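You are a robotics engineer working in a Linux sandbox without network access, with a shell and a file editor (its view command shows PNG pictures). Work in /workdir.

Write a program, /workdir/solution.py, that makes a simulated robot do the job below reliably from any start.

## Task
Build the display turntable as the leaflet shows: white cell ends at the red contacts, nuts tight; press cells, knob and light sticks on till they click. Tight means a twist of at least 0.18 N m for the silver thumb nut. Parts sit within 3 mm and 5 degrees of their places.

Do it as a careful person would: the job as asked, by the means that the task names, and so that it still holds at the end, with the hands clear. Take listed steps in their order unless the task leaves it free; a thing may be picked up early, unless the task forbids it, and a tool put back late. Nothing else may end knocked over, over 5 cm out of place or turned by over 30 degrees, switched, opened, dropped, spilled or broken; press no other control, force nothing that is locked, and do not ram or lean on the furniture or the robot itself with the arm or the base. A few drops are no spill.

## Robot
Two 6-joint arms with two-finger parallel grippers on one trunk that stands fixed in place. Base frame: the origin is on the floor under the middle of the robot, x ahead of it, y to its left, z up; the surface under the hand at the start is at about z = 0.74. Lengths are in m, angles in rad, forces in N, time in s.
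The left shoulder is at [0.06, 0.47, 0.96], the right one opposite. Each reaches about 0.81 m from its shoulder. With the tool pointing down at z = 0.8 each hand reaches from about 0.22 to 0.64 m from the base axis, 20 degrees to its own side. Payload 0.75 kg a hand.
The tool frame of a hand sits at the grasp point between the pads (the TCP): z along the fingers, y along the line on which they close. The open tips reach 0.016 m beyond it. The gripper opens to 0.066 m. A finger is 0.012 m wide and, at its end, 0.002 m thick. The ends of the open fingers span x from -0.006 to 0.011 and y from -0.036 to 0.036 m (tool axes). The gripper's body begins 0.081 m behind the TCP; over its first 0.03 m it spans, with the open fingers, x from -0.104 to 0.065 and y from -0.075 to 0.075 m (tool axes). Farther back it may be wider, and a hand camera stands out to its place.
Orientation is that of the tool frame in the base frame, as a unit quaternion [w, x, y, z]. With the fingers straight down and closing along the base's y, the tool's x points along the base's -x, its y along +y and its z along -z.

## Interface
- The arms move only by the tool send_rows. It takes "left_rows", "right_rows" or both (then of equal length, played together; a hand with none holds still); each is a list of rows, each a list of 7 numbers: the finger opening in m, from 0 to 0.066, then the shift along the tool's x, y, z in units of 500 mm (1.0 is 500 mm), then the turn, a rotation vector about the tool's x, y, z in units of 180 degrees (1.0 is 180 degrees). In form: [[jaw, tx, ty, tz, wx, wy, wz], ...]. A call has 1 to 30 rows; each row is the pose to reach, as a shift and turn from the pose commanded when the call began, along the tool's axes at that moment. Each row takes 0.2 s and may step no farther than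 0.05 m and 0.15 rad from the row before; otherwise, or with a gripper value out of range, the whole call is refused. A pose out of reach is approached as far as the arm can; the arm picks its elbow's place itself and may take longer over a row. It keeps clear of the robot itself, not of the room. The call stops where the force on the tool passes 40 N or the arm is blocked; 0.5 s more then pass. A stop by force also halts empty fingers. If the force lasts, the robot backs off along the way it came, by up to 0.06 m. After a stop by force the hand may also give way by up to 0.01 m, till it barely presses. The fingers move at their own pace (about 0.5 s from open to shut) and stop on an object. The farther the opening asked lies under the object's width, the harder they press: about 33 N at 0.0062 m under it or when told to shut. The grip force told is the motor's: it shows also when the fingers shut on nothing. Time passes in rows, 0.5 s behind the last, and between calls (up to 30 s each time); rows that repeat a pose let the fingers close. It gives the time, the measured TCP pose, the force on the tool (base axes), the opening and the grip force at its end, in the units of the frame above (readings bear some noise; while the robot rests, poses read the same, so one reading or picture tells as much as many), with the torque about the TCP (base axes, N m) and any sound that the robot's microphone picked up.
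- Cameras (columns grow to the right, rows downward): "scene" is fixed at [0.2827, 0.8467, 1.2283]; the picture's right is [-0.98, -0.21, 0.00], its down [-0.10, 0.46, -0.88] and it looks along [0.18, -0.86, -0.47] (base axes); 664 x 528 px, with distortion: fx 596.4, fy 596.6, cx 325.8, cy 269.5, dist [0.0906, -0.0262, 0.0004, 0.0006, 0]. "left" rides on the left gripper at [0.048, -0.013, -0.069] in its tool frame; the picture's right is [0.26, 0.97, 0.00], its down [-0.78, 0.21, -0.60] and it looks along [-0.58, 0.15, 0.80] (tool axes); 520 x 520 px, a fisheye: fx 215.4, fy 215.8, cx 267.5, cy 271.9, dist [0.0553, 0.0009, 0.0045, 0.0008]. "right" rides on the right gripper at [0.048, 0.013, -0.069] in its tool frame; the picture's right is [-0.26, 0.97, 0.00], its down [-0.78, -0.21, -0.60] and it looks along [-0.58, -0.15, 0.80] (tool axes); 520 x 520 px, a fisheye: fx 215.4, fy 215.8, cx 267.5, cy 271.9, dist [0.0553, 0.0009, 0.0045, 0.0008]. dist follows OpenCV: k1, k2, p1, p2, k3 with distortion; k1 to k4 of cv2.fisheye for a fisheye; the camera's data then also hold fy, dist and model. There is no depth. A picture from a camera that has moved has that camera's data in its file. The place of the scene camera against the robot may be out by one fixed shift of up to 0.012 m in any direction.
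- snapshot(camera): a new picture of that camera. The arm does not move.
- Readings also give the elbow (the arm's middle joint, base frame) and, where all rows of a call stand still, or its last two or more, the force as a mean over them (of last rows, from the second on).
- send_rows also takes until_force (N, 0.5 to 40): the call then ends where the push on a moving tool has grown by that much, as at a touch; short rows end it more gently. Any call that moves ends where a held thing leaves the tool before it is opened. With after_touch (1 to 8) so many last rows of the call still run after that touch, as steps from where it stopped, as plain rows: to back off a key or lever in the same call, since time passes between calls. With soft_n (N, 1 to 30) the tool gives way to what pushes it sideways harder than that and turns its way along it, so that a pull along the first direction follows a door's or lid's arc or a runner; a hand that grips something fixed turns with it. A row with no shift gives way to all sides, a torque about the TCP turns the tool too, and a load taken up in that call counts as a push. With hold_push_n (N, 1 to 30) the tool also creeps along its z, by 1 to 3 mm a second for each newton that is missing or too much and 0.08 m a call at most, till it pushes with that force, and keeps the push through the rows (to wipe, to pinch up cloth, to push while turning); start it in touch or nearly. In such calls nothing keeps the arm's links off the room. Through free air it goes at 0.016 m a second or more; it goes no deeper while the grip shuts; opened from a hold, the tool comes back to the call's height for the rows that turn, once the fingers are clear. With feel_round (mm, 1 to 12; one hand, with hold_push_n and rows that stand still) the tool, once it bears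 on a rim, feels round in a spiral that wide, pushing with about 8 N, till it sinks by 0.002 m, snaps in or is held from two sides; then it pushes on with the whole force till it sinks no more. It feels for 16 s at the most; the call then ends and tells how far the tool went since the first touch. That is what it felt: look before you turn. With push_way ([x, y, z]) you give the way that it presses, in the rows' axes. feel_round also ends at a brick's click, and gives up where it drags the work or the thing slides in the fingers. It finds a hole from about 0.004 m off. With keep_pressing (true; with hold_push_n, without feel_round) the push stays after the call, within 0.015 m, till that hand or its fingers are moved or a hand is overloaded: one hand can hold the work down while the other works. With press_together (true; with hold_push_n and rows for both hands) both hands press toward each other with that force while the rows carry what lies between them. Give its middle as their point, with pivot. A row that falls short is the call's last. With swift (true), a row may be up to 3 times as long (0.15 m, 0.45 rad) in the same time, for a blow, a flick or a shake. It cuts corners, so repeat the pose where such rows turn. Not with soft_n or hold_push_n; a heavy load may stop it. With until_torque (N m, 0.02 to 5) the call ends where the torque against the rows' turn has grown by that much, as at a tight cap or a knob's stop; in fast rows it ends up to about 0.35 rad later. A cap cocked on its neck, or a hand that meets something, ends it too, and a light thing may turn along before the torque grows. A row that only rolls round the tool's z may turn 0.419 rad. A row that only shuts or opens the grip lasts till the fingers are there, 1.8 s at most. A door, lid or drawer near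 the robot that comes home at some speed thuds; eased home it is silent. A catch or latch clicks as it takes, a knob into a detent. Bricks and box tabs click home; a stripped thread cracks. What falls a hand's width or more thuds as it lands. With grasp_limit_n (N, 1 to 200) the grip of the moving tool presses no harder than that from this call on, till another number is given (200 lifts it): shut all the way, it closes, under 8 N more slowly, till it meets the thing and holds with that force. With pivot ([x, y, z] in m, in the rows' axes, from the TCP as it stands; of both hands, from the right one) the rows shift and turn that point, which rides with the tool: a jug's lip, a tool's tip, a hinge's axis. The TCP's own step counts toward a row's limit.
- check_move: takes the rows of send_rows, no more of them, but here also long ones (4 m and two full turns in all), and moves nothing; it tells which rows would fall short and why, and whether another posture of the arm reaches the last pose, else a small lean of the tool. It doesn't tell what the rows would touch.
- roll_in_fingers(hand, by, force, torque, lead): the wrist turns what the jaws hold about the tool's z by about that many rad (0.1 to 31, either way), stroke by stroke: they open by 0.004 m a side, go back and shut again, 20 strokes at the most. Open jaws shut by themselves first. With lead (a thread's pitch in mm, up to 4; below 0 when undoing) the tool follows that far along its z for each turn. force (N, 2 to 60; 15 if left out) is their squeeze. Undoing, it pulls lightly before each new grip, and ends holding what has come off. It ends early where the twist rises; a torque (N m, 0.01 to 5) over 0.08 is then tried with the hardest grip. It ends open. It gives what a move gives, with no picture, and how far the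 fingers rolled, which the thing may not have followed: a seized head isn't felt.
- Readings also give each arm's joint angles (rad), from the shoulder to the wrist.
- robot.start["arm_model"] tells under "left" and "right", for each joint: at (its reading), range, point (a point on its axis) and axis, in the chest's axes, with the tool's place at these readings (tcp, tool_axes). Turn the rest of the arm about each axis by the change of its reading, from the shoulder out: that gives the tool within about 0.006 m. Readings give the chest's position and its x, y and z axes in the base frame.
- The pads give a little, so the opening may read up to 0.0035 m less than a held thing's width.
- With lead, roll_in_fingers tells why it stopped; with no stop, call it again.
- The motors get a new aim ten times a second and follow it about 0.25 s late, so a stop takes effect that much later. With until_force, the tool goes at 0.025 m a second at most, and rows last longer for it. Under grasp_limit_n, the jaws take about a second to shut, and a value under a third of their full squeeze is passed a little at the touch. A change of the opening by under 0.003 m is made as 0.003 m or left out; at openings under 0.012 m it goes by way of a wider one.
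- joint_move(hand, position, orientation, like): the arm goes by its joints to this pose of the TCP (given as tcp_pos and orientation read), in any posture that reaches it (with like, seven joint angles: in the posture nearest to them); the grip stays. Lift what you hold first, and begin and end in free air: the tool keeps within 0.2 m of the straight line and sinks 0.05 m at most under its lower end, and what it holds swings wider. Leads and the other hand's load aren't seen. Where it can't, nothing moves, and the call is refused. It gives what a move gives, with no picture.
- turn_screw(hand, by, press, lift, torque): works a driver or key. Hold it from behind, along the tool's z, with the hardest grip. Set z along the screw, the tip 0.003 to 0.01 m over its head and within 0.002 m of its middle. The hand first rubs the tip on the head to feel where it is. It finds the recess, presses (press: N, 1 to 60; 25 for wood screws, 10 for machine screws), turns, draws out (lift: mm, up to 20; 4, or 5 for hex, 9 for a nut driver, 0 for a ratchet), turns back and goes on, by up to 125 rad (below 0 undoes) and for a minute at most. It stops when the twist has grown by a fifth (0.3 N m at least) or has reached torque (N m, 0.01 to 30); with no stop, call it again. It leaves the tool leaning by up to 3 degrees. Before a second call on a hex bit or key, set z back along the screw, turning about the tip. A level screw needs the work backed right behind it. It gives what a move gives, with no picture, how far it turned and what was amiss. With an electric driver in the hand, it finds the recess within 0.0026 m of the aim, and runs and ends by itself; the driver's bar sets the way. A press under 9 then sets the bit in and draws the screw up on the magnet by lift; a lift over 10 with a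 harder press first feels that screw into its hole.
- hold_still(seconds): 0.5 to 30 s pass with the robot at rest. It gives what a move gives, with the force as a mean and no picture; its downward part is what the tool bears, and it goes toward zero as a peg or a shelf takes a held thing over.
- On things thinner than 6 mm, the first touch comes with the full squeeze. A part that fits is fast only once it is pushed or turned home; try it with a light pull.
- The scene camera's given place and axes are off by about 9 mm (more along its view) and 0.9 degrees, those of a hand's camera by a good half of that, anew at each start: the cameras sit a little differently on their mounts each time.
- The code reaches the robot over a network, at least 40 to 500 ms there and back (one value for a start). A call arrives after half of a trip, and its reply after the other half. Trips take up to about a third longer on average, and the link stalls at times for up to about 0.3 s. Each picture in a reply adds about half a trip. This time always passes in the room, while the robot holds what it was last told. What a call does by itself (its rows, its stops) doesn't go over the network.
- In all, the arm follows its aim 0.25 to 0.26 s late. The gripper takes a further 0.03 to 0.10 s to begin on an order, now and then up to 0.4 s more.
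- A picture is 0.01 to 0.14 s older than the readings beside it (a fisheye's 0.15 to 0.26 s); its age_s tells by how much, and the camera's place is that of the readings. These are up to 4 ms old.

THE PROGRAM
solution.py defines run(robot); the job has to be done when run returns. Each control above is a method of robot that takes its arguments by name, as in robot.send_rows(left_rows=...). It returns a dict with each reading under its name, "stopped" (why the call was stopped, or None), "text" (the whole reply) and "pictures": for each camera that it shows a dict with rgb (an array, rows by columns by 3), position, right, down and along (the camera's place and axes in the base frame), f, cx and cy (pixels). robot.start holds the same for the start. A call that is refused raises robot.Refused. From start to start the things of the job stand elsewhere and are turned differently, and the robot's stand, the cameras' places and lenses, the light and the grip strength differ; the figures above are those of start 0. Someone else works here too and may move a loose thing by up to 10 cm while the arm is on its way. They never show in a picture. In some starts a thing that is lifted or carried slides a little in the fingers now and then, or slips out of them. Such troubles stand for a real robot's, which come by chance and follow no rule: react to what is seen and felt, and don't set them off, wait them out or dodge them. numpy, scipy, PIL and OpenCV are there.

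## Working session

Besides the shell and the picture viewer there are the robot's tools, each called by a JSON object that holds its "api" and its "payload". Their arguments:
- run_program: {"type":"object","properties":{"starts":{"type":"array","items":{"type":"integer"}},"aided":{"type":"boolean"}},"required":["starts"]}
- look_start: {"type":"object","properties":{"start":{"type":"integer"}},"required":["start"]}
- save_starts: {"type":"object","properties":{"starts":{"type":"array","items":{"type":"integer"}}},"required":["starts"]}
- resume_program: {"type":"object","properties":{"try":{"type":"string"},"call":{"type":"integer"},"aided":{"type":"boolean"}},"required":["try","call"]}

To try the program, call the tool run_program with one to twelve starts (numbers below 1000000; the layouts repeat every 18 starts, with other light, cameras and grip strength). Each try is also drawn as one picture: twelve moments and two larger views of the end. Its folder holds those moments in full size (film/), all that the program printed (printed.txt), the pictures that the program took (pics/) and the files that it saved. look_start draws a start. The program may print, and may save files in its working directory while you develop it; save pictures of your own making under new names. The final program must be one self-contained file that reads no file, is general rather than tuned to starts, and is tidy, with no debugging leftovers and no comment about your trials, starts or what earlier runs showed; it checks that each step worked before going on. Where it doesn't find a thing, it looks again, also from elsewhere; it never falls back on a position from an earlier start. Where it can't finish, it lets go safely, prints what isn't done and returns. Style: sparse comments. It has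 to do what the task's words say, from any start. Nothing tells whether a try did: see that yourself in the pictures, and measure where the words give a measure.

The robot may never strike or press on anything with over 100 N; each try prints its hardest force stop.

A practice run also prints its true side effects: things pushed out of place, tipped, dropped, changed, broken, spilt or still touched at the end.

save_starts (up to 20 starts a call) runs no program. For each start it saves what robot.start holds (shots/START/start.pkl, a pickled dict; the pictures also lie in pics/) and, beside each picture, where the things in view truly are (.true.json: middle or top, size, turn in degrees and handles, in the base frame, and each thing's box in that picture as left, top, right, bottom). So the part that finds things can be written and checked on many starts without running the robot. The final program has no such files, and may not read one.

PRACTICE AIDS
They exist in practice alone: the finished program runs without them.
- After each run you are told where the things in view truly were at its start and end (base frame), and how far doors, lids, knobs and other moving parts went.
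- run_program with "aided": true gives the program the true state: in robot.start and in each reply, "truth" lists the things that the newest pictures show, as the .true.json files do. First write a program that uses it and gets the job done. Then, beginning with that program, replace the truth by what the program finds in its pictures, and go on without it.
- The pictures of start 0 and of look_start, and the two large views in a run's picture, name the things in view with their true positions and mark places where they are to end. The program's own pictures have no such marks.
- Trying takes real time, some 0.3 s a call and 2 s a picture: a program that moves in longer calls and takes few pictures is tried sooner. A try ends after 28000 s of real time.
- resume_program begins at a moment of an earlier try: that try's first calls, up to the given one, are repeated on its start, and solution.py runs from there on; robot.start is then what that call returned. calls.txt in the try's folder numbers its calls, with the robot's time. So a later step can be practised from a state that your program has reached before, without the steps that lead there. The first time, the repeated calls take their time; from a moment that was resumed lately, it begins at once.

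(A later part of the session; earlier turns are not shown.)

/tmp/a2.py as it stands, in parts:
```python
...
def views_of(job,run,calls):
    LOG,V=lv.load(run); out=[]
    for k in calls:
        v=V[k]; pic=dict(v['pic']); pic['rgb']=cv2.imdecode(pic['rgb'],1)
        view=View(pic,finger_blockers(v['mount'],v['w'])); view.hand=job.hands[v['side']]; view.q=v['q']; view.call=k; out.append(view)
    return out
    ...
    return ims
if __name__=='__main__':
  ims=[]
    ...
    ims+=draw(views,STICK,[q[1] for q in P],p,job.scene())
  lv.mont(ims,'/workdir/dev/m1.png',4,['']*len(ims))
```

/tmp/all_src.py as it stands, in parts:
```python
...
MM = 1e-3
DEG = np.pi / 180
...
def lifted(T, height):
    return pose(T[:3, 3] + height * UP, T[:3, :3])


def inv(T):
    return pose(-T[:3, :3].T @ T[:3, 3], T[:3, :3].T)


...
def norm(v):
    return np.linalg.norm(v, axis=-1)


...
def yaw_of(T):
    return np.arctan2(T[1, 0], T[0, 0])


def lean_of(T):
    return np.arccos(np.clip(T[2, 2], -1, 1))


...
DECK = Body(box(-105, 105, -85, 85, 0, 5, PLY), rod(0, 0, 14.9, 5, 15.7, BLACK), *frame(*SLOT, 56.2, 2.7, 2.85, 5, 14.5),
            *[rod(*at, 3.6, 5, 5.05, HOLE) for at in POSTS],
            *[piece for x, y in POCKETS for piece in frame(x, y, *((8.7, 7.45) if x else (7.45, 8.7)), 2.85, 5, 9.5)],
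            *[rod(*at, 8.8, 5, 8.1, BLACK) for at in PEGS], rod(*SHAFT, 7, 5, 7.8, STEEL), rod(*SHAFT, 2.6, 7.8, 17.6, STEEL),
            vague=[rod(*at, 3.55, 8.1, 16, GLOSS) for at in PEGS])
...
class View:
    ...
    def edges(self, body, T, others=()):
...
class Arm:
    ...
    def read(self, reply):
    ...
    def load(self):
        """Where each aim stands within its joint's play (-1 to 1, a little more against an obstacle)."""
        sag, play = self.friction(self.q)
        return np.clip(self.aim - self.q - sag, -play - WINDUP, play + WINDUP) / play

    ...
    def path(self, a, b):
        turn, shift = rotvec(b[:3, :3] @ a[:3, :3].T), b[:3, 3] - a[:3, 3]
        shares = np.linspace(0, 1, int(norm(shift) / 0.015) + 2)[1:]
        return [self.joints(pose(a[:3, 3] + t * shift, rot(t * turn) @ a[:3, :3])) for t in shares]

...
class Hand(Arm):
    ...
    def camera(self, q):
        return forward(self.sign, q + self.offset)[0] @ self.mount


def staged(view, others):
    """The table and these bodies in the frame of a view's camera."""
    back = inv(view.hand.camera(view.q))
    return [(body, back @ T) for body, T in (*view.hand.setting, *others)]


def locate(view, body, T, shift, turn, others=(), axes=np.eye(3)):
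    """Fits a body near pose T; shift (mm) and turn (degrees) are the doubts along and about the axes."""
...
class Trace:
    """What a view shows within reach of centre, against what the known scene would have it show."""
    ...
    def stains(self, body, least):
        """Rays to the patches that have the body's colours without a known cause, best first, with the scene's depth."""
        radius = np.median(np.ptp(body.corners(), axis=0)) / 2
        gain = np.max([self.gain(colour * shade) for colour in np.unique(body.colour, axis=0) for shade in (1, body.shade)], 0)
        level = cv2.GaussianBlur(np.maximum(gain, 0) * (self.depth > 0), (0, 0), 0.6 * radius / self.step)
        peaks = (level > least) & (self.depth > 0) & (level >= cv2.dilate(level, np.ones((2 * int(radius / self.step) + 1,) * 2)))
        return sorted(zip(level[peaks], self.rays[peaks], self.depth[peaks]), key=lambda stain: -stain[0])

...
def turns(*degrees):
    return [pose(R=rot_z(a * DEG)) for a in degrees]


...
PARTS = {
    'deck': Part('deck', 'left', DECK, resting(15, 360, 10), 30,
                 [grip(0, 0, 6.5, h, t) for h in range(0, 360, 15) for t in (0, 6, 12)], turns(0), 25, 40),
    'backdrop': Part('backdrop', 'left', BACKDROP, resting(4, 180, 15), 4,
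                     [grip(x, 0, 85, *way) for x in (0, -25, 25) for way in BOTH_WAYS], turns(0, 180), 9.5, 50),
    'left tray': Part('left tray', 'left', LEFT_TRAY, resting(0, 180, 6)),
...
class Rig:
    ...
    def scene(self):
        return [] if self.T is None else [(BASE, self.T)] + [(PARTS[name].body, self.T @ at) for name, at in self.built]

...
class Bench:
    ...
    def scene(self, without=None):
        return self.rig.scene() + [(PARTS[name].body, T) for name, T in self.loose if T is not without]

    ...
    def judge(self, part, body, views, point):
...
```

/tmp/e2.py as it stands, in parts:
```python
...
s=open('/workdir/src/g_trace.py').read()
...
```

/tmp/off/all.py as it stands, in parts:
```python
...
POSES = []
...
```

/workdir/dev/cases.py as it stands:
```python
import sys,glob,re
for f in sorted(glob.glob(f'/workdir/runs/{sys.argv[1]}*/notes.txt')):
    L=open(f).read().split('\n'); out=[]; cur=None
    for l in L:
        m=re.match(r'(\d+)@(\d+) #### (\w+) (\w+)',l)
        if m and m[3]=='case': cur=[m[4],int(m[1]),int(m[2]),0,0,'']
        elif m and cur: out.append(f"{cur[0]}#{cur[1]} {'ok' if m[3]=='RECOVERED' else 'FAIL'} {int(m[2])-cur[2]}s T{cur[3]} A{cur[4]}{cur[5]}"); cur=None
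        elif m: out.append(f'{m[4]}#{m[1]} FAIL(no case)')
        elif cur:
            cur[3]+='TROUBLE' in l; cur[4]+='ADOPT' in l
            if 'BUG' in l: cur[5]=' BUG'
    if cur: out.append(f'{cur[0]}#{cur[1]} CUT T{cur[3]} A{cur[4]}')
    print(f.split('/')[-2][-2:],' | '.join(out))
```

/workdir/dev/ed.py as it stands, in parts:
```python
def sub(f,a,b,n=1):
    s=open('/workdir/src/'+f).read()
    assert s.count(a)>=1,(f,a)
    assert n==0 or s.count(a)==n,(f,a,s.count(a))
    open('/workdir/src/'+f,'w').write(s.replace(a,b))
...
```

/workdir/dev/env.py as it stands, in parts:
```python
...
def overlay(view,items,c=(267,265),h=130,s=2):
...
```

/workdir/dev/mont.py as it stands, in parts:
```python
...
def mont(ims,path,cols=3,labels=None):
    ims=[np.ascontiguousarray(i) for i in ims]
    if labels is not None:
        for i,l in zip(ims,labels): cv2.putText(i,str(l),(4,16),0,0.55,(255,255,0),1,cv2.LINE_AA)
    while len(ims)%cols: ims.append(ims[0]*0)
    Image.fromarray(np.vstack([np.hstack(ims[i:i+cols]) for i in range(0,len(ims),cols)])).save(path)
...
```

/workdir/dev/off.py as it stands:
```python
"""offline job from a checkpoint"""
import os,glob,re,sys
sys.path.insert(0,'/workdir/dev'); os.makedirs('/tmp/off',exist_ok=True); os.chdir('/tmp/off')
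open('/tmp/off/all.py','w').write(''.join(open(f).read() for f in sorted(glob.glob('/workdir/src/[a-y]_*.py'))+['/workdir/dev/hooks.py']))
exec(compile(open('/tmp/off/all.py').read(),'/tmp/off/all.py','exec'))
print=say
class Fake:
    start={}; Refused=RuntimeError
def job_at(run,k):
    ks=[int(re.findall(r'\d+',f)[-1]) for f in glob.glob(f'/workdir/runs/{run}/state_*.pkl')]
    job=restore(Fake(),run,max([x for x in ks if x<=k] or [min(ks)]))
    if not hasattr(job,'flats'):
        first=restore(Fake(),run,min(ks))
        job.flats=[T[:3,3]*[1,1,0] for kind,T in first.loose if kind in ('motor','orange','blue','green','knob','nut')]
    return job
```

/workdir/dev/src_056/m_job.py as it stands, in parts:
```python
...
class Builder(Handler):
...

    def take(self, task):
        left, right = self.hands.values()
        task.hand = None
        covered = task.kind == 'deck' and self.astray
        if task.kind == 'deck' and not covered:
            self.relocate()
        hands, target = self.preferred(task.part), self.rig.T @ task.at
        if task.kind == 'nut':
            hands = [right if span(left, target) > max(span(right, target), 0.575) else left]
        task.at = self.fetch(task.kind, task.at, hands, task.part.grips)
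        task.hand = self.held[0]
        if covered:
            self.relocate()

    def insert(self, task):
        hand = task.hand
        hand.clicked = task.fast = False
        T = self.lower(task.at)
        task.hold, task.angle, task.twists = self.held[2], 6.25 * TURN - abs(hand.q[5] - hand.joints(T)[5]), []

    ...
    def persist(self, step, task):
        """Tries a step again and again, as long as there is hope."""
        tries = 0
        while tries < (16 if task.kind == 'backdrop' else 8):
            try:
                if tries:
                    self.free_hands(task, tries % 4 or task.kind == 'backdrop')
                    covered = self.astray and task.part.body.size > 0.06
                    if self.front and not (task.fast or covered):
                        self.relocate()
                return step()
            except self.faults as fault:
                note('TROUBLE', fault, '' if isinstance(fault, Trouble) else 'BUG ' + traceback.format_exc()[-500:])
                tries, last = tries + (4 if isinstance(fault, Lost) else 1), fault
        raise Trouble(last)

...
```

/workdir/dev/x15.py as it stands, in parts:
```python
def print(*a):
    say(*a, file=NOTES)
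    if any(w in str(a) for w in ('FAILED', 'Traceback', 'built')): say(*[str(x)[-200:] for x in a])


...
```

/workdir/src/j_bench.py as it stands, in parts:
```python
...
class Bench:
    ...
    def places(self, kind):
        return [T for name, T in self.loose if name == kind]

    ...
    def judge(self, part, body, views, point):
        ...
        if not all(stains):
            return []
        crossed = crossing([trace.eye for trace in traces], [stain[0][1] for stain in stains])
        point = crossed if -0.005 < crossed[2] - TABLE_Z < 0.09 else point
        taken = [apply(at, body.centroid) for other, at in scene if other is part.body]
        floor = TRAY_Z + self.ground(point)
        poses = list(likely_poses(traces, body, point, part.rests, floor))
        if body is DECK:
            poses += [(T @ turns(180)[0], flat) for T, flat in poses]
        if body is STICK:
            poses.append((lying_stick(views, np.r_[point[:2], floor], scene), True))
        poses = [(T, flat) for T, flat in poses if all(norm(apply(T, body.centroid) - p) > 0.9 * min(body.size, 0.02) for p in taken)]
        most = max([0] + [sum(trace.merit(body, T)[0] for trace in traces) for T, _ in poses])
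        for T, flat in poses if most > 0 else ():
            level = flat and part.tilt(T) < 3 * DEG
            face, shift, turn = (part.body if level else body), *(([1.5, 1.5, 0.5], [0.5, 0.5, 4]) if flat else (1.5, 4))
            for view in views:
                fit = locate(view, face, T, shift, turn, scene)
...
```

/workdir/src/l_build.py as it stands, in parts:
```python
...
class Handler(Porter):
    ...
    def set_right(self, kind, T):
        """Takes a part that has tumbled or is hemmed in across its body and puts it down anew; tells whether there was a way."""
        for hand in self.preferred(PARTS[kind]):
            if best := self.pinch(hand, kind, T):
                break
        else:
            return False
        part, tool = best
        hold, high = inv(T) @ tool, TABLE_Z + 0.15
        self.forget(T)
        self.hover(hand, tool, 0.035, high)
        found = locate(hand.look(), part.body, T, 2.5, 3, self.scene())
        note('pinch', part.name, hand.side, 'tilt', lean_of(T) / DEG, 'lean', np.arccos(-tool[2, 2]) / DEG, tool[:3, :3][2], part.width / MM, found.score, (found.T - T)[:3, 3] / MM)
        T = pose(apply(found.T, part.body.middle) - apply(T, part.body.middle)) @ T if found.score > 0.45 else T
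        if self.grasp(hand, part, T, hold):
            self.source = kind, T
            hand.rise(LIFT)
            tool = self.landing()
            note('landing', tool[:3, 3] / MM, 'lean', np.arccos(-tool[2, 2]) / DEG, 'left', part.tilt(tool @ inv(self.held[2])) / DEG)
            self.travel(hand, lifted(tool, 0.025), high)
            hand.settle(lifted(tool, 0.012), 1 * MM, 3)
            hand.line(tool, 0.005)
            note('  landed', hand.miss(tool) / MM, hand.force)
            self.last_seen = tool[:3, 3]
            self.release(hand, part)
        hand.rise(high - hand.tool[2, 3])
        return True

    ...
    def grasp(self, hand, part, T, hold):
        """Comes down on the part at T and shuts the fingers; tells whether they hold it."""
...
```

{"api": "run_program", "payload": {"starts": [70,65,71,72,75,76,77,78,79,80,81,82], "aided": true}}

```text
start 70: the program ran to its end; ended at 1067 s after 618 calls; force stops 0; side effects: none; picture: runs/057_start70/film.png
truly, at the start (base frame, m): turntable base middle [0.478, -0.027, 0.77], turned 150.0 degrees; gear motor middle [0.402, -0.288, 0.757], turned 29.0 degrees; green gear middle [0.45, -0.222, 0.754], turned -88.0 degrees; blue gear middle [0.375, -0.225, 0.754], turned -88.0 degrees; orange gear middle [0.533, -0.218, 0.768], turned -88.0 degrees; plywood deck middle [0.455, 0.265, 0.763], turned -90.0 degrees; red wheel middle [0.29, 0.355, 0.751], turned -90.0 degrees; red wheel middle [0.29, 0.295, 0.751], turned -90.0 degrees; red wheel middle [0.29, 0.235, 0.751], turned -90.0 degrees; red wheel middle [0.29, 0.175, 0.751], turned -90.0 degrees; round platter middle [0.576, -0.416, 0.764], turned -41.0 degrees; green backdrop middle [0.573, 0.265, 0.794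], turned -90.0 degrees; round cell middle [0.295, -0.262, 0.757], turned -88.0 degrees; round cell middle [0.299, -0.362, 0.757], turned -88.0 degrees; silver thumb nut middle [0.335, 0.355, 0.752], turned -90.0 degrees; silver thumb nut middle [0.335, 0.295, 0.752], turned -90.0 degrees
truly, at the end (base frame, m): turntable base middle [0.359, 0.012, 0.77], turned -90.0 degrees; orange gear middle [0.359, 0.012, 0.788], turned -57.0 degrees; plywood deck middle [0.359, 0.012, 0.794], turned -90.0 degrees; red wheel middle [0.29, 0.235, 0.751], turned -90.0 degrees; red wheel middle [0.29, 0.175, 0.751], turned -90.0 degrees; round platter middle [0.576, -0.416, 0.764], turned -41.0 degrees; green backdrop middle [0.573, 0.265, 0.794], turned -90.0 degrees; silver thumb nut middle [0.335, 0.235, 0.752], turned -90.0 degrees; silver thumb nut middle [0.335, 0.175, 0.752], turned -90.0 degrees; speed knob middle [0.385, -0.397, 0.752], turned 103.0 degrees; light stick middle [0.568, 0.365, 0.775], turned -90.0 degrees; light stick middle [0.568, 0.165, 0.775], turned -90.0 degrees; gear tray middle [0.418, -0.306, 0.747], turned -88.0 degrees; deck tray middle [0.425, 0.265, 0.753], turned -90.0 degrees
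built

start 65: the program ran to its end; ended at 910 s after 452 calls; force stops 0; side effects: none; picture: runs/057_start65/film.png
truly, at the start (base frame, m): turntable base middle [0.406, -0.069, 0.77], turned 144.0 degrees; gear motor middle [0.39, -0.346, 0.757], turned -1.0 degrees; green gear middle [0.466, -0.269, 0.754], turned -91.0 degrees; blue gear middle [0.391, -0.268, 0.754], turned -91.0 degrees; orange gear middle [0.549, -0.27, 0.768], turned -91.0 degrees; plywood deck middle [0.455, 0.215, 0.763], turned -90.0 degrees; red wheel middle [0.29, 0.305, 0.751], turned -90.0 degrees; red wheel middle [0.29, 0.245, 0.751], turned -90.0 degrees; red wheel middle [0.29, 0.185, 0.751], turned -90.0 degrees; red wheel middle [0.29, 0.125, 0.751], turned -90.0 degrees; round platter middle [0.567, -0.488, 0.764], turned -9.0 degrees; green backdrop middle [0.573, 0.215, 0.794], turned -90.0 degrees; round cell middle [0.31, -0.3, 0.757], turned -91.0 degrees; round cell middle [0.308, -0.4, 0.757], turned -91.0 degrees; silver thumb nut middle [0.335, 0.305, 0.752], turned -90.0 degrees; silver thumb nut middle [0.335, 0.245, 0.752], turned -90.0 degrees
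truly, at the end (base frame, m): turntable base middle [0.358, -0.036, 0.77], turned 92.0 degrees; gear motor middle [0.36, 0.031, 0.759], turned -178.0 degrees; green gear middle [0.314, 0.02, 0.774], turned -55.0 degrees; orange gear middle [0.358, -0.036, 0.788], turned -44.0 degrees; plywood deck middle [0.359, -0.035, 0.794], turned 91.0 degrees; red wheel middle [0.29, 0.305, 0.751], turned -90.0 degrees; red wheel middle [0.29, 0.245, 0.751], turned -90.0 degrees; red wheel middle [0.29, 0.185, 0.751], turned -90.0 degrees; red wheel middle [0.29, 0.125, 0.751], turned -90.0 degrees; round platter middle [0.567, -0.488, 0.764], turned -9.0 degrees; green backdrop middle [0.573, 0.215, 0.794], turned -90.0 degrees; silver thumb nut middle [0.335, 0.305, 0.752], turned -90.0 degrees; silver thumb nut middle [0.335, 0.245, 0.752], turned -90.0 degrees; silver thumb nut middle [0.33, 0.191, 0.752], turned -90.0 degrees; silver thumb nut middle [0.335, 0.125, 0.752], turned -90.0 degrees; speed knob middle [0.389, -0.426, 0.752], turned -91.0 degrees
built

start 71: the program ran to its end; ended at 586 s after 375 calls; force stops 0; side effects: none; picture: runs/057_start71/film.png
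truly, at the start (base frame, m): turntable base middle [0.526, 0.035, 0.77], turned -63.0 degrees; gear motor middle [0.435, -0.25, 0.757], turned 0.0 degrees; green gear middle [0.51, -0.172, 0.754], turned -90.0 degrees; blue gear middle [0.435, -0.172, 0.754], turned -90.0 degrees; orange gear middle [0.593, -0.172, 0.768], turned -90.0 degrees; plywood deck middle [0.505, 0.315, 0.763], turned -90.0 degrees; red wheel middle [0.34, 0.405, 0.751], turned -90.0 degrees; red wheel middle [0.34, 0.345, 0.751], turned -90.0 degrees; red wheel middle [0.34, 0.285, 0.751], turned -90.0 degrees; red wheel middle [0.34, 0.225, 0.751], turned -90.0 degrees; round platter middle [0.62, -0.351, 0.766], turned 177.0 degrees; green backdrop middle [0.623, 0.315, 0.794], turned -90.0 degrees; round cell middle [0.354, -0.205, 0.757], turned -90.0 degrees; round cell middle [0.354, -0.305, 0.757], turned -90.0 degrees; silver thumb nut middle [0.385, 0.405, 0.752], turned -90.0 degrees; silver thumb nut middle [0.385, 0.345, 0.752], turned -90.0 degrees
truly, at the end (base frame, m): turntable base middle [0.36, 0.053, 0.77], turned -95.0 degrees; gear motor middle [0.35, -0.014, 0.759], turned -4.0 degrees; orange gear middle [0.36, 0.053, 0.788], turned -64.0 degrees; plywood deck middle [0.359, 0.054, 0.794], turned -95.0 degrees; red wheel middle [0.34, 0.405, 0.751], turned -90.0 degrees; red wheel middle [0.34, 0.345, 0.751], turned -90.0 degrees; red wheel middle [0.34, 0.285, 0.751], turned -90.0 degrees; red wheel middle [0.34, 0.225, 0.751], turned -90.0 degrees; round platter middle [0.62, -0.351, 0.766], turned 177.0 degrees; green backdrop middle [0.623, 0.315, 0.794], turned -90.0 degrees; round cell middle [0.343, 0.123, 0.763], turned -94.0 degrees; round cell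 middle [0.387, 0.119, 0.764], turned -94.0 degrees; silver thumb nut middle [0.385, 0.405, 0.752], turned -90.0 degrees; silver thumb nut middle [0.385, 0.345, 0.752], turned -90.0 degrees; silver thumb nut middle [0.385, 0.285, 0.752], turned -90.0 degrees; silver thumb nut middle [0.385, 0.225, 0.752], turned -90.0 degrees
built

start 72: the program ran to its end; ended at 583 s after 369 calls; force stops 0; side effects: none; picture: runs/057_start72/film.png
truly, at the start (base frame, m): turntable base middle [0.47, 0.032, 0.77], turned -87.0 degrees; gear motor middle [0.435, -0.25, 0.757], turned 0.0 degrees; green gear middle [0.51, -0.172, 0.754], turned -90.0 degrees; blue gear middle [0.435, -0.172, 0.754], turned -90.0 degrees; orange gear middle [0.593, -0.172, 0.768], turned -90.0 degrees; plywood deck middle [0.516, 0.316, 0.763], turned -92.0 degrees; red wheel middle [0.354, 0.411, 0.751], turned -92.0 degrees; red wheel middle [0.352, 0.351, 0.751], turned -92.0 degrees; red wheel middle [0.35, 0.291, 0.751], turned -92.0 degrees; red wheel middle [0.349, 0.231, 0.751], turned -92.0 degrees; round platter middle [0.562, -0.329, 0.767], turned 91.0 degrees; green backdrop middle [0.634, 0.313, 0.794], turned -92.0 degrees; round cell middle [0.354, -0.205, 0.757], turned -90.0 degrees; round cell middle [0.354, -0.305, 0.757], turned -90.0 degrees; silver thumb nut middle [0.399, 0.41, 0.752], turned -92.0 degrees; silver thumb nut middle [0.397, 0.35, 0.752], turned -92.0 degrees
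truly, at the end (base frame, m): turntable base middle [0.362, 0.06, 0.77], turned -94.0 degrees; gear motor middle [0.353, -0.007, 0.759], turned -4.0 degrees; orange gear middle [0.362, 0.06, 0.788], turned -64.0 degrees; plywood deck middle [0.362, 0.06, 0.794], turned -95.0 degrees; red wheel middle [0.354, 0.411, 0.751], turned -92.0 degrees; red wheel middle [0.352, 0.351, 0.751], turned -92.0 degrees; red wheel middle [0.35, 0.291, 0.751], turned -92.0 degrees; red wheel middle [0.349, 0.231, 0.751], turned -92.0 degrees; round platter middle [0.562, -0.329, 0.767], turned 91.0 degrees; green backdrop middle [0.634, 0.313, 0.794], turned -92.0 degrees; round cell middle [0.345, 0.129, 0.764], turned -95.0 degrees; round cell middle [0.388, 0.126, 0.763], turned -94.0 degrees; silver thumb nut middle [0.399, 0.41, 0.752], turned -92.0 degrees; silver thumb nut middle [0.397, 0.35, 0.752], turned -92.0 degrees; silver thumb nut middle [0.395, 0.29, 0.752], turned -92.0 degrees; silver thumb nut middle [0.394, 0.23, 0.752], turned -92.0 degrees
built

start 75: the program ran to its end; ended at 714 s after 423 calls; force stops 0; side effects: none; picture: runs/057_start75/film.png
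truly, at the start (base frame, m): turntable base middle [0.398, 0.08, 0.77], turned -39.0 degrees; gear motor middle [0.417, -0.203, 0.757], turned 98.0 degrees; green gear middle [0.461, -0.117, 0.754], turned -89.0 degrees; blue gear middle [0.386, -0.118, 0.754], turned -89.0 degrees; orange gear middle [0.544, -0.116, 0.768], turned -89.0 degrees; plywood deck middle [0.452, 0.367, 0.763], turned -89.0 degrees; red wheel middle [0.286, 0.454, 0.751], turned -89.0 degrees; red wheel middle [0.287, 0.394, 0.751], turned -89.0 degrees; red wheel middle [0.288, 0.334, 0.751], turned -89.0 degrees; red wheel middle [0.289, 0.274, 0.751], turned -89.0 degrees; round platter middle [0.54, -0.242, 0.767], turned -101.0 degrees; green backdrop middle [0.57, 0.37, 0.794], turned -89.0 degrees; round cell middle [0.305, -0.152, 0.757], turned -89.0 degrees; round cell middle [0.307, -0.252, 0.757], turned -89.0 degrees; silver thumb nut middle [0.331, 0.455, 0.752], turned -89.0 degrees; silver thumb nut middle [0.332, 0.395, 0.752], turned -89.0 degrees
truly, at the end (base frame, m): turntable base middle [0.362, 0.054, 0.77], turned -91.0 degrees; gear motor middle [0.357, -0.013, 0.759], turned -1.0 degrees; orange gear middle [0.362, 0.054, 0.788], turned -61.0 degrees; plywood deck middle [0.361, 0.055, 0.794], turned -91.0 degrees; red wheel middle [0.286, 0.454, 0.751], turned -89.0 degrees; red wheel middle [0.287, 0.394, 0.751], turned -89.0 degrees; red wheel middle [0.288, 0.334, 0.751], turned -89.0 degrees; red wheel middle [0.289, 0.274, 0.751], turned -89.0 degrees; round platter middle [0.539, -0.242, 0.767], turned -101.0 degrees; green backdrop middle [0.57, 0.37, 0.794], turned -89.0 degrees; round cell middle [0.342, 0.123, 0.763], turned -91.0 degrees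; round cell middle [0.386, 0.122, 0.764], turned -91.0 degrees; silver thumb nut middle [0.331, 0.455, 0.752], turned -89.0 degrees; silver thumb nut middle [0.332, 0.395, 0.752], turned -89.0 degrees; silver thumb nut middle [0.333, 0.335, 0.752], turned -89.0 degrees; silver thumb nut middle [0.342, 0.265, 0.752], turned -85.0 degrees
built

start 76: the program ran to its end; ended at 932 s after 540 calls; force stops 0; side effects: none; picture: runs/057_start76/film.png
truly, at the start (base frame, m): turntable base middle [0.508, 0.022, 0.77], turned -178.0 degrees; gear motor middle [0.49, -0.343, 0.757], turned -145.0 degrees; green gear middle [0.521, -0.219, 0.754], turned -90.0 degrees; blue gear middle [0.446, -0.219, 0.754], turned -90.0 degrees; orange gear middle [0.604, -0.218, 0.768], turned -90.0 degrees; plywood deck middle [0.505, 0.265, 0.763], turned -90.0 degrees; red wheel middle [0.34, 0.355, 0.751], turned -90.0 degrees; red wheel middle [0.34, 0.295, 0.751], turned -90.0 degrees; red wheel middle [0.34, 0.235, 0.751], turned -90.0 degrees; red wheel middle [0.34, 0.175, 0.751], turned -90.0 degrees; round platter middle [0.662, -0.373, 0.763], turned -155.0 degrees; green backdrop middle [0.623, 0.265, 0.794], turned -90.0 degrees; round cell middle [0.366, -0.253, 0.757], turned -90.0 degrees; round cell middle [0.366, -0.353, 0.757], turned -90.0 degrees; silver thumb nut middle [0.385, 0.355, 0.752], turned -90.0 degrees; silver thumb nut middle [0.385, 0.295, 0.752], turned -90.0 degrees
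truly, at the end (base frame, m): turntable base middle [0.361, 0.012, 0.77], turned -88.0 degrees; gear motor middle [0.358, -0.054, 0.759], turned 2.0 degrees; orange gear middle [0.362, 0.013, 0.788], turned -28.0 degrees; plywood deck middle [0.356, 0.013, 0.818], turned -90.0 degrees; red wheel middle [0.34, 0.355, 0.751], turned -90.0 degrees; red wheel middle [0.34, 0.295, 0.751], turned -90.0 degrees; red wheel middle [0.34, 0.235, 0.751], turned -90.0 degrees; red wheel middle [0.34, 0.175, 0.751], turned -90.0 degrees; round platter middle [0.662, -0.373, 0.763], turned -155.0 degrees; green backdrop middle [0.623, 0.265, 0.794], turned -90.0 degrees; round cell middle [0.338, 0.08, 0.764], turned -89.0 degrees; round cell middle [0.382, 0.081, 0.763], turned -88.0 degrees; silver thumb nut middle [0.385, 0.355, 0.752], turned -90.0 degrees; silver thumb nut middle [0.385, 0.295, 0.752], turned -90.0 degrees; silver thumb nut middle [0.385, 0.235, 0.752], turned -90.0 degrees; silver thumb nut middle [0.385, 0.175, 0.752], turned -90.0 degrees
535@925 #### FAILED deck the base is nowhere to be seen

start 77: the program ran to its end; ended at 821 s after 454 calls; force stops 0; side effects: none; picture: runs/057_start77/film.png
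truly, at the start (base frame, m): turntable base middle [0.509, 0.034, 0.77], turned 20.0 degrees; gear motor middle [0.551, -0.254, 0.757], turned -179.0 degrees; green gear middle [0.585, -0.17, 0.754], turned -92.0 degrees; blue gear middle [0.51, -0.168, 0.754], turned -92.0 degrees; orange gear middle [0.668, -0.173, 0.768], turned -92.0 degrees; plywood deck middle [0.555, 0.315, 0.763], turned -90.0 degrees; red wheel middle [0.39, 0.405, 0.751], turned -90.0 degrees; red wheel middle [0.39, 0.345, 0.751], turned -90.0 degrees; red wheel middle [0.39, 0.285, 0.751], turned -90.0 degrees; red wheel middle [0.39, 0.225, 0.751], turned -90.0 degrees; round platter middle [0.69, -0.32, 0.765], turned -117.0 degrees; green backdrop middle [0.673, 0.315, 0.794], turned -90.0 degrees; round cell middle [0.428, -0.198, 0.757], turned -92.0 degrees; round cell middle [0.424, -0.298, 0.757], turned -92.0 degrees; silver thumb nut middle [0.435, 0.405, 0.752], turned -90.0 degrees; silver thumb nut middle [0.435, 0.345, 0.752], turned -90.0 degrees
truly, at the end (base frame, m): turntable base middle [0.386, 0.02, 0.77], turned -91.0 degrees; orange gear middle [0.386, 0.02, 0.788], turned -63.0 degrees; plywood deck middle [0.386, 0.02, 0.794], turned -91.0 degrees; red wheel middle [0.39, 0.405, 0.751], turned -90.0 degrees; red wheel middle [0.39, 0.345, 0.751], turned -90.0 degrees; red wheel middle [0.39, 0.285, 0.751], turned -90.0 degrees; red wheel middle [0.39, 0.225, 0.751], turned -90.0 degrees; round platter middle [0.69, -0.32, 0.765], turned -117.0 degrees; green backdrop middle [0.673, 0.315, 0.794], turned -90.0 degrees; round cell middle [0.365, 0.088, 0.763], turned -92.0 degrees; round cell middle [0.409, 0.087, 0.763], turned -91.0 degrees; silver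 thumb nut middle [0.435, 0.405, 0.752], turned -90.0 degrees; silver thumb nut middle [0.435, 0.345, 0.752], turned -90.0 degrees; silver thumb nut middle [0.435, 0.285, 0.752], turned -90.0 degrees; silver thumb nut middle [0.435, 0.225, 0.752], turned -90.0 degrees; speed knob middle [0.533, -0.358, 0.752], turned 4.0 degrees
built

start 78: the program ran to its end; ended at 888 s after 549 calls; force stops 0; side effects: none; picture: runs/057_start78/film.png
truly, at the start (base frame, m): turntable base middle [0.489, 0.081, 0.77], turned -160.0 degrees; gear motor middle [0.437, -0.19, 0.757], turned -83.0 degrees; green gear middle [0.525, -0.115, 0.754], turned -91.0 degrees; blue gear middle [0.45, -0.114, 0.754], turned -91.0 degrees; orange gear middle [0.608, -0.116, 0.768], turned -91.0 degrees; plywood deck middle [0.505, 0.365, 0.763], turned -90.0 degrees; red wheel middle [0.34, 0.455, 0.751], turned -90.0 degrees; red wheel middle [0.34, 0.395, 0.751], turned -90.0 degrees; red wheel middle [0.34, 0.335, 0.751], turned -90.0 degrees; red wheel middle [0.34, 0.275, 0.751], turned -90.0 degrees; round platter middle [0.662, -0.269, 0.763], turned 34.0 degrees; green backdrop middle [0.623, 0.365, 0.794], turned -90.0 degrees; round cell middle [0.369, -0.147, 0.757], turned -91.0 degrees; round cell middle [0.368, -0.247, 0.757], turned -91.0 degrees; silver thumb nut middle [0.385, 0.455, 0.752], turned -90.0 degrees; silver thumb nut middle [0.385, 0.395, 0.752], turned -90.0 degrees
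truly, at the end (base frame, m): turntable base middle [0.359, 0.056, 0.77], turned -90.0 degrees; gear motor middle [0.355, -0.012, 0.759], turned 0.0 degrees; orange gear middle [0.359, 0.056, 0.788], turned -136.0 degrees; plywood deck middle [0.358, 0.056, 0.794], turned -89.0 degrees; red wheel middle [0.34, 0.455, 0.751], turned -90.0 degrees; red wheel middle [0.34, 0.395, 0.751], turned -90.0 degrees; red wheel middle [0.34, 0.335, 0.751], turned -90.0 degrees; red wheel middle [0.34, 0.275, 0.751], turned -90.0 degrees; round platter middle [0.662, -0.269, 0.763], turned 34.0 degrees; green backdrop middle [0.623, 0.365, 0.794], turned -90.0 degrees; silver thumb nut middle [0.385, 0.455, 0.752], turned -90.0 degrees; silver thumb nut middle [0.385, 0.395, 0.752], turned -90.0 degrees; silver thumb nut middle [0.385, 0.335, 0.752], turned -90.0 degrees; silver thumb nut middle [0.385, 0.275, 0.752], turned -90.0 degrees; speed knob middle [0.489, -0.298, 0.752], turned 106.0 degrees; light stick middle [0.618, 0.465, 0.775], turned -90.0 degrees
built

start 79: the program ran to its end; ended at 778 s after 483 calls; force stops 0; side effects: none; picture: runs/057_start79/film.png
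truly, at the start (base frame, m): turntable base middle [0.409, 0.067, 0.77], turned 27.0 degrees; gear motor middle [0.399, -0.189, 0.757], turned 62.0 degrees; green gear middle [0.46, -0.122, 0.754], turned -90.0 degrees; blue gear middle [0.385, -0.122, 0.754], turned -90.0 degrees; orange gear middle [0.543, -0.122, 0.768], turned -90.0 degrees; plywood deck middle [0.464, 0.361, 0.763], turned -90.0 degrees; red wheel middle [0.299, 0.45, 0.751], turned -90.0 degrees; red wheel middle [0.299, 0.39, 0.751], turned -90.0 degrees; red wheel middle [0.299, 0.33, 0.751], turned -90.0 degrees; red wheel middle [0.3, 0.27, 0.751], turned -90.0 degrees; round platter middle [0.521, -0.24, 0.767], turned -80.0 degrees; green backdrop middle [0.582, 0.362, 0.794], turned -90.0 degrees; round cell middle [0.304, -0.155, 0.757], turned -90.0 degrees; round cell middle [0.304, -0.255, 0.757], turned -90.0 degrees; silver thumb nut middle [0.344, 0.451, 0.752], turned -90.0 degrees; silver thumb nut middle [0.344, 0.391, 0.752], turned -90.0 degrees
truly, at the end (base frame, m): turntable base middle [0.364, 0.045, 0.77], turned -90.0 degrees; gear motor middle [0.36, -0.022, 0.759], turned 0.0 degrees; orange gear middle [0.364, 0.045, 0.788], turned -60.0 degrees; plywood deck middle [0.363, 0.046, 0.794], turned -90.0 degrees; red wheel middle [0.299, 0.45, 0.751], turned -90.0 degrees; red wheel middle [0.299, 0.39, 0.751], turned -90.0 degrees; red wheel middle [0.299, 0.33, 0.751], turned -90.0 degrees; red wheel middle [0.3, 0.27, 0.751], turned -90.0 degrees; round platter middle [0.521, -0.24, 0.767], turned -80.0 degrees; green backdrop middle [0.582, 0.362, 0.794], turned -90.0 degrees; round cell middle [0.385, 0.114, 0.763], turned -89.0 degrees; silver thumb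 nut middle [0.344, 0.451, 0.752], turned -90.0 degrees; silver thumb nut middle [0.344, 0.391, 0.752], turned -90.0 degrees; silver thumb nut middle [0.347, 0.339, 0.752], turned -76.0 degrees; silver thumb nut middle [0.342, 0.271, 0.752], turned -94.0 degrees; speed knob middle [0.385, -0.28, 0.752], turned -90.0 degrees
built

start 80: the program ran to its end; ended at 605 s after 390 calls; force stops 0; side effects: none; picture: runs/057_start80/film.png
truly, at the start (base frame, m): turntable base middle [0.474, -0.008, 0.77], turned -168.0 degrees; gear motor middle [0.435, -0.3, 0.757], turned 0.0 degrees; green gear middle [0.51, -0.222, 0.754], turned -90.0 degrees; blue gear middle [0.435, -0.222, 0.754], turned -90.0 degrees; orange gear middle [0.593, -0.222, 0.768], turned -90.0 degrees; plywood deck middle [0.502, 0.267, 0.763], turned -87.0 degrees; red wheel middle [0.333, 0.349, 0.751], turned -87.0 degrees; red wheel middle [0.335, 0.289, 0.751], turned -87.0 degrees; red wheel middle [0.338, 0.229, 0.751], turned -87.0 degrees; red wheel middle [0.341, 0.169, 0.751], turned -87.0 degrees; round platter middle [0.597, -0.356, 0.767], turned 126.0 degrees; green backdrop middle [0.62, 0.273, 0.794], turned -87.0 degrees; round cell middle [0.354, -0.255, 0.757], turned -90.0 degrees; round cell middle [0.354, -0.355, 0.757], turned -90.0 degrees; silver thumb nut middle [0.378, 0.351, 0.752], turned -87.0 degrees; silver thumb nut middle [0.38, 0.291, 0.752], turned -87.0 degrees
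truly, at the end (base frame, m): turntable base middle [0.364, 0.007, 0.77], turned -89.0 degrees; gear motor middle [0.36, -0.059, 0.759], turned 1.0 degrees; orange gear middle [0.364, 0.007, 0.788], turned -59.0 degrees; plywood deck middle [0.364, 0.008, 0.794], turned -89.0 degrees; red wheel middle [0.333, 0.349, 0.751], turned -87.0 degrees; red wheel middle [0.335, 0.289, 0.751], turned -87.0 degrees; red wheel middle [0.338, 0.229, 0.751], turned -87.0 degrees; red wheel middle [0.341, 0.169, 0.751], turned -87.0 degrees; round platter middle [0.597, -0.356, 0.767], turned 126.0 degrees; green backdrop middle [0.62, 0.273, 0.794], turned -87.0 degrees; round cell middle [0.341, 0.075, 0.763], turned -89.0 degrees; round cell middle [0.385, 0.075, 0.763], turned -88.0 degrees; silver thumb nut middle [0.378, 0.351, 0.752], turned -87.0 degrees; silver thumb nut middle [0.38, 0.291, 0.752], turned -87.0 degrees; silver thumb nut middle [0.383, 0.231, 0.752], turned -87.0 degrees; silver thumb nut middle [0.386, 0.171, 0.752], turned -87.0 degrees
built

start 81: the program ran to its end; ended at 660 s after 396 calls; force stops 0; side effects: none; picture: runs/057_start81/film.png
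truly, at the start (base frame, m): turntable base middle [0.463, 0.081, 0.77], turned 116.0 degrees; gear motor middle [0.454, -0.206, 0.757], turned -92.0 degrees; green gear middle [0.51, -0.122, 0.754], turned -90.0 degrees; blue gear middle [0.435, -0.122, 0.754], turned -90.0 degrees; orange gear middle [0.593, -0.122, 0.768], turned -90.0 degrees; plywood deck middle [0.505, 0.365, 0.763], turned -90.0 degrees; red wheel middle [0.34, 0.455, 0.751], turned -90.0 degrees; red wheel middle [0.34, 0.395, 0.751], turned -90.0 degrees; red wheel middle [0.34, 0.335, 0.751], turned -90.0 degrees; red wheel middle [0.34, 0.275, 0.751], turned -90.0 degrees; round platter middle [0.58, -0.29, 0.767], turned 31.0 degrees; green backdrop middle [0.623, 0.365, 0.794], turned -90.0 degrees; round cell middle [0.354, -0.155, 0.757], turned -90.0 degrees; round cell middle [0.354, -0.255, 0.757], turned -90.0 degrees; silver thumb nut middle [0.385, 0.455, 0.752], turned -90.0 degrees; silver thumb nut middle [0.385, 0.395, 0.752], turned -90.0 degrees
truly, at the end (base frame, m): turntable base middle [0.366, 0.046, 0.77], turned -92.0 degrees; gear motor middle [0.358, -0.021, 0.759], turned -2.0 degrees; orange gear middle [0.366, 0.046, 0.788], turned -61.0 degrees; plywood deck middle [0.366, 0.045, 0.794], turned -92.0 degrees; red wheel middle [0.34, 0.455, 0.751], turned -90.0 degrees; red wheel middle [0.34, 0.395, 0.751], turned -90.0 degrees; red wheel middle [0.34, 0.335, 0.751], turned -90.0 degrees; red wheel middle [0.34, 0.275, 0.751], turned -90.0 degrees; round platter middle [0.58, -0.29, 0.767], turned 31.0 degrees; green backdrop middle [0.623, 0.365, 0.794], turned -90.0 degrees; round cell middle [0.347, 0.115, 0.763], turned -93.0 degrees; silver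 thumb nut middle [0.385, 0.455, 0.752], turned -90.0 degrees; silver thumb nut middle [0.385, 0.395, 0.752], turned -90.0 degrees; silver thumb nut middle [0.385, 0.335, 0.752], turned -90.0 degrees; silver thumb nut middle [0.385, 0.275, 0.752], turned -90.0 degrees; speed knob middle [0.456, -0.309, 0.752], turned -65.0 degrees
built

start 82: the program ran to its end; ended at 1143 s after 634 calls; force stops 0; side effects: none; picture: runs/057_start82/film.png
truly, at the start (base frame, m): turntable base middle [0.504, 0.066, 0.77], turned 78.0 degrees; gear motor middle [0.489, -0.199, 0.757], turned 1.0 degrees; green gear middle [0.563, -0.119, 0.754], turned -89.0 degrees; blue gear middle [0.488, -0.121, 0.754], turned -89.0 degrees; orange gear middle [0.646, -0.118, 0.768], turned -89.0 degrees; plywood deck middle [0.546, 0.369, 0.763], turned -83.0 degrees; red wheel middle [0.371, 0.437, 0.751], turned -83.0 degrees; red wheel middle [0.378, 0.378, 0.751], turned -83.0 degrees; red wheel middle [0.386, 0.318, 0.751], turned -83.0 degrees; red wheel middle [0.393, 0.259, 0.751], turned -83.0 degrees; round platter middle [0.623, -0.277, 0.767], turned -7.0 degrees; green backdrop middle [0.663, 0.383, 0.794], turned -83.0 degrees; round cell middle [0.407, -0.155, 0.757], turned -89.0 degrees; round cell middle [0.409, -0.255, 0.757], turned -89.0 degrees; silver thumb nut middle [0.415, 0.443, 0.752], turned -83.0 degrees; silver thumb nut middle [0.423, 0.383, 0.752], turned -83.0 degrees
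truly, at the end (base frame, m): turntable base middle [0.419, 0.068, 0.77], turned -112.0 degrees; gear motor middle [0.39, 0.008, 0.759], turned -22.0 degrees; orange gear middle [0.419, 0.068, 0.788], turned -66.0 degrees; plywood deck middle [0.419, 0.07, 0.794], turned -112.0 degrees; red wheel middle [0.371, 0.437, 0.751], turned -83.0 degrees; red wheel middle [0.378, 0.378, 0.751], turned -83.0 degrees; red wheel middle [0.386, 0.318, 0.751], turned -83.0 degrees; red wheel middle [0.393, 0.259, 0.751], turned -83.0 degrees; round platter middle [0.623, -0.277, 0.767], turned -7.0 degrees; green backdrop middle [0.663, 0.383, 0.794], turned -83.0 degrees; silver thumb nut middle [0.415, 0.443, 0.752], turned -83.0 degrees; silver thumb nut middle [0.423, 0.383, 0.752], turned -83.0 degrees; silver thumb nut middle [0.43, 0.324, 0.752], turned -83.0 degrees; silver thumb nut middle [0.438, 0.264, 0.752], turned -83.0 degrees; speed knob middle [0.496, -0.313, 0.752], turned -140.0 degrees; light stick middle [0.645, 0.482, 0.775], turned -83.0 degrees
built
```

```bash
cd /workdir; python3 dev/cases.py 057 | cut -c1-200; grep -c BUG runs/057_*/notes.txt | tr '\n' ' '; sed -n '/#### case deck/,$p' runs/057_start76/notes.txt | cut -c1-170 | head -40; sed -n '/^== 58/,/done 0/p' runs/057_start70/notes.txt | cut -c1-150 | head -20
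```

```text
65 motor#67 ok 265s T1 A4 | cell#184 ok 127s T1 A2 | deck#396 ok 101s T1 A1
70 cell#146 ok 434s T2 A2 | green#507 ok 85s T1 A1 | deck#563 ok 77s T1 A1
71 cell#151 ok 79s T1 A1 | deck#312 ok 91s T1 A1
72 deck#300 ok 104s T1 A1
75 motor#64 ok 124s T1 A1 | cell#202 ok 93s T1 A1 | deck#364 ok 103s T1 A1
76 cell#133 ok 111s T1 A1 | cell#203 ok 84s T1 A1 | orange#254 ok 130s T1 A1 | green#357 ok 84s T1 A1 | deck#408 FAIL 223s T5 A0
77 green#313 ok 159s T1 A2 | deck#398 ok 92s T1 A1
78 cell#102 ok 215s T1 A2 | orange#266 ok 217s T1 A2 | blue#403 ok 85s T1 A1 | deck#484 ok 105s T1 A1
79 cell#138 ok 179s T1 A2 | cell#247 ok 89s T1 A1 | green#377 ok 76s T1 A1 | deck#426 ok 81s T1 A1
80 blue#254 ok 83s T1 A1 | deck#333 ok 81s T1 A1
81 deck#340 ok 89s T1 A1
82 cell#132 ok 218s T1 A2 | cell#249 ok 97s T1 A1 | blue#457 ok 97s T1 A1 | green#513 ok 93s T1 A1 | deck#567 ok 123s T1 A1
runs/057_start65/notes.txt:0 runs/057_start70/notes.txt:0 runs/057_start71/notes.txt:0 runs/057_start72/notes.txt:0 runs/057_start75/notes.txt:0 runs/057_start76/notes.txt:0 runs/057_start77/notes.txt:0 runs/057_start78/notes.txt:0 runs/057_start79/notes.txt:0 runs/057_start80/notes.txt:0 runs/057_start81/notes.txt:0 runs/057_start82/notes.txt:0 408@702 #### case deck
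415@717 pick deck 0.939 624 [-2.1 1.4 0.8] lean 0.333 skew 0 left
419@723   gripped [-0.3 0.8 -1.9] 29.4
423@731   in hand 0.844 449 [-0.1 -0.0 -0.2] [-0.1 -0.2 0.3]
423@731   base 0.844 449 [0.0 0.0 0.0]
424@733 TROUBLE INJECTED at 2 of 4 
432@741   suspect deck [356.2 27.1 784.4] 1 0
474@837 TROUBLE the deck is nowhere to be seen 
495@871 TROUBLE the base is nowhere to be seen 
515@898 TROUBLE the base is nowhere to be seen 
535@925 TROUBLE the base is nowhere to be seen 
535@925 #### FAILED deck the base is nowhere to be seen
== 58 t=136 explored
58@136 stance [0.402 -0.0272] 149 0 0.963
64@144 handle right [-0.1 -1.3 -2.8] 5.6 12
76@158 after haul [-7.9 3.4 -0.5] 1.04
76@158 no hold motor [404.6 -286.5 744.0]
79@164 pinch motor right tilt 0.0121 lean 0.00105 [0.0 0.0 -1.0] 28 0.0169 [1.3 -1.9 0.7]
83@169   gripped [-1.0 -0.1 -1.8] 0
91@179   suspect motor [473.7 -282.8 752.6] 3 1
97@188 found motor 0.99@471,-284,743
97@188 ADOPT motor [471.0 -284.2 755.4] tilt 0.0632 true off [1.0 0.8 -1.6] tilt 0
97@188 no hold motor [471.0 -284.2 743.0]
100@204 pinch motor right tilt 0.0632 lean 0.0574 [0.0 -0.0 -1.0] 28 0.815 [0.1 0.6 0.8]
104@210   gripped [0.2 -0.6 -1.6] 27
105@211 landing [406.4 -287.0 765.0] lean 8.11e-05 left 0.0199
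108@219   landed [-0.5 1.0 0.0] [0.7 0.4 2.3]
116@230   suspect motor [406.7 -285.4 752.6] 2 1
122@238 found motor 1.01@404,-286,744
122@238 ADOPT motor [404.5 -285.5 756.0] tilt 0.378 true off [1.5 0.5 -1.0] tilt 0
125@257 pick motor 0.816 167 [-1.1 0.4 -0.1] lean 0.378 skew 0 right
130@263   gripped [-0.1 0.6 -1.8] 27
```

```bash
cd /workdir; cat > /tmp/a4.py <<'E'
exec(open('/tmp/a2.py').read().split("if __name__")[0])
run='057_start76'; V=lv.load(run)[1]; calls=[x for x in sorted(V) if x>432][:2]
job=job_at(run,408); job.loose=[x for x in job.loose if x[0]!='deck']; job.rejected=[]
views=views_of(job,run,calls); p=np.array([356.2,27.1,784.4])*MM
found=job.judge(PARTS['deck'],DECK,views,p)
P=sorted(POSES,key=lambda p:-p[0])
for q in P: print(np.round([q[0],*q[2:]],2),q[1][:3,3]/MM,round(yaw_of(q[1])/DEG),round(lean_of(q[1])/DEG))
traces=[Trace(view,job.scene(),p,1.5*DECK.size+0.015,DECK.size/12) for view in views]
print([[round(float(s[0]),2) for s in t.stains(DECK,0.05)] for t in traces])
print([(t['name'],t['centre'],t['yaw'],t['tilt']) for t in V[calls[0]]['truth'] if 'deck' in t['name']])
ims=[]
for view in views:
    for q in P[:2]:
        seen=inv(view.hand.camera(view.q))@q[1]
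        ims.append(lv.overlay(view,[(view.edges(DECK,seen,staged(view,job.scene())),seen)],(267,200),170,1.1))
if ims: lv.mont(ims,'/workdir/dev/m1.png',4,['']*len(ims))
E
python3 /tmp/a4.py
```

```text
[0.14 0.93 0.84 0.18 0.   0.   0.  ] [359.51   0.8  785.13] -93 10
[0.1  0.9  0.82 0.17 0.   0.   0.  ] [359.51   0.8  785.13] 87 10
[0.09 0.9  0.87 0.16 0.   0.   0.  ] [363.54  -0.14 784.19] -90 7
[0.08 1.   0.96 0.08 0.   0.   0.  ] [363.54  -0.14 784.19] 90 7
[0.04 0.85 0.81 0.15 0.   0.   0.  ] [360.54  -6.34 782.58] -95 5
[0.02 0.87 0.84 0.12 0.   0.   0.  ] [360.54  -6.34 782.58] 85 5
[-0.    0.89  0.88  0.08  0.    0.    0.  ] [372.52   9.31 776.54] 0 6
[-0.1   0.73  0.72  0.09  0.    0.    0.  ] [372.52   9.31 776.54] 180 6
[-0.11  0.77  0.75  0.05  0.    0.    0.  ] [362.31  11.86 778.15] -2 7
[-0.11  0.76  0.73  0.06  0.    0.    0.  ] [362.31  11.86 778.15] 178 7
[[1.25], [1.34]]
[('plywood deck', [0.356, 0.013, 0.818], -90.0, 14)]
```

View /workdir/dev/m1.png

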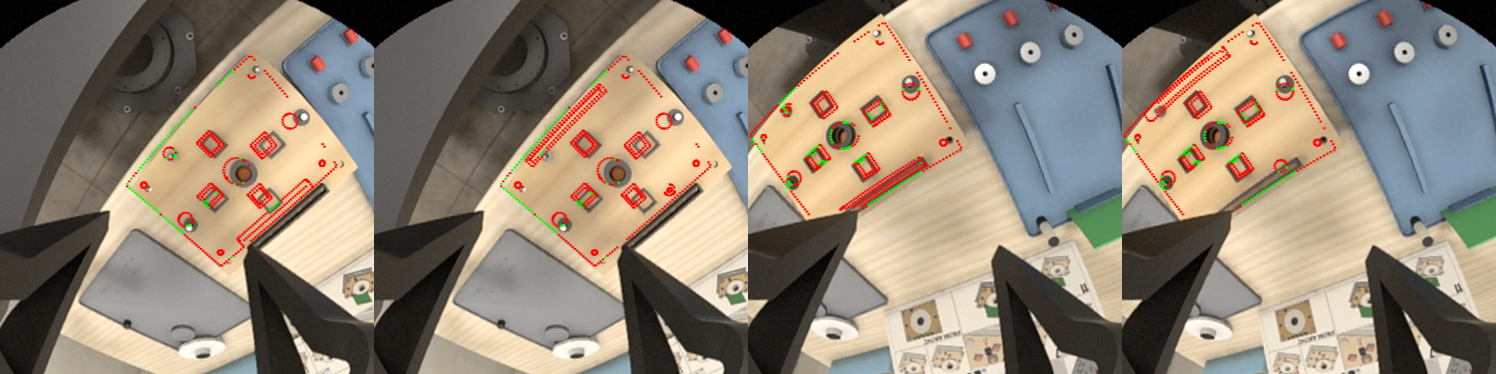

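```bash
cd /workdir; cat > /tmp/e3.py <<'E'
import sys; sys.path.insert(0,'/workdir/dev')
from ed import *
sub('j_bench.py',"""            poses += [(T @ turns(180)[0], flat) for T, flat in poses]
""","""            poses = [(propped_deck(views, T, scene), flat) for T, flat in poses]
""")
s=open('/workdir/src/g_trace.py').read()
s+='''

def propped_deck(views, T, scene):
    """The best pose of the deck near T. Its colours tell little about its height, or about which way round it lies."""
    starts = [lifted(T, rise) @ way for rise in (0, 0.014, 0.028) for way in turns(0, 180)]
    fits = [locate(view, DECK, start, 8, 5, scene) for view in views for start in starts]
    return max(fits, key=lambda found: found.score * found.count ** 0.5).T
'''
open('/workdir/src/g_trace.py','w').write(s)
sub('m_job.py',"""    def take(self, task):
""",'''    def covered(self, task):
        """Whether a large part that is not in hand may be hiding the base."""
        away = any(norm((T - self.rig.T)[:2, 3]) > 0.15 for T in self.places('deck'))
        return task.part.body.size > 0.06 and not self.held and (self.astray or task.kind == 'deck' and not away)

    def take(self, task):
''')
sub('m_job.py',"covered = task.kind == 'deck' and self.astray","covered = task.kind == 'deck' and self.covered(task)")
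sub('m_job.py',"""                    covered = self.astray and task.part.body.size > 0.06
                    if self.front and not (task.fast or covered):""","""                    if self.front and not (task.fast or self.covered(task)):""")
sub('l_build.py',"""        if self.grasp(hand, part, T, hold):
            self.source = kind, T""","""        if found.score > 0.1 and self.grasp(hand, part, T, hold):
            self.source = kind, T""")
E
python3 /tmp/e3.py; time python3 /tmp/a4.py; sed -e "s/057_start76/056_start65/; s/x>432/x>517/; s/job_at(run,408)/job_at(run,492)/; s/356.2,27.1,784.4/357.3,-56.6,817.3/" /tmp/a4.py > /tmp/a5.py; python3 /tmp/a5.py; grep -h " pinch " runs/05[5-7]*/notes.txt | awk '{for(i=1;i<=NF;i++) if($i ~ /^\[/ && ++n==2) print $(i-1); n=0}' | sort -n | head -8 | tr '\n' ' '
```

```text
[0.88 1.   0.62 0.87 0.   0.   0.  ] [359.98   7.59 806.88] -90 14
[0.88 1.   0.62 0.87 0.   0.   0.  ] [359.98   7.59 806.87] -90 14
[0.88 1.   0.62 0.87 0.   0.   0.  ] [359.98   7.59 806.88] -90 14
[0.14 0.67 0.43 0.37 0.   0.   0.  ] [361.13   7.55 806.  ] -179 22
[-0.03  0.58  0.38  0.26  0.    0.    0.  ] [358.01   7.35 804.16] 179 6
[[1.25], [1.34]]
[('plywood deck', [0.356, 0.013, 0.818], -90.0, 14)]
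[0.88 1.   1.09 0.89 0.   0.   0.  ] [371.66 -30.98 809.05] 100 8
[0.88 1.   1.09 0.89 0.   0.   0.  ] [371.66 -30.98 809.05] 100 8
[0.88 1.   1.09 0.89 0.   0.   0.  ] [371.66 -30.98 809.05] 100 8
[0.88 1.   1.09 0.89 0.   0.   0.  ] [371.66 -30.98 809.05] 100 8
[0.88 1.   1.09 0.89 0.   0.   0.  ] [371.66 -30.98 809.06] 100 8
[[1.36], [1.39]]
[('plywood deck', [0.365, -0.03, 0.819], 100.0, 8)]
0.0169 0.0625 0.0816 0.208 0.225 0.242 0.247 0.276 
real	0m23.577s
user	0m24.029s
sys	0m0.615s
```

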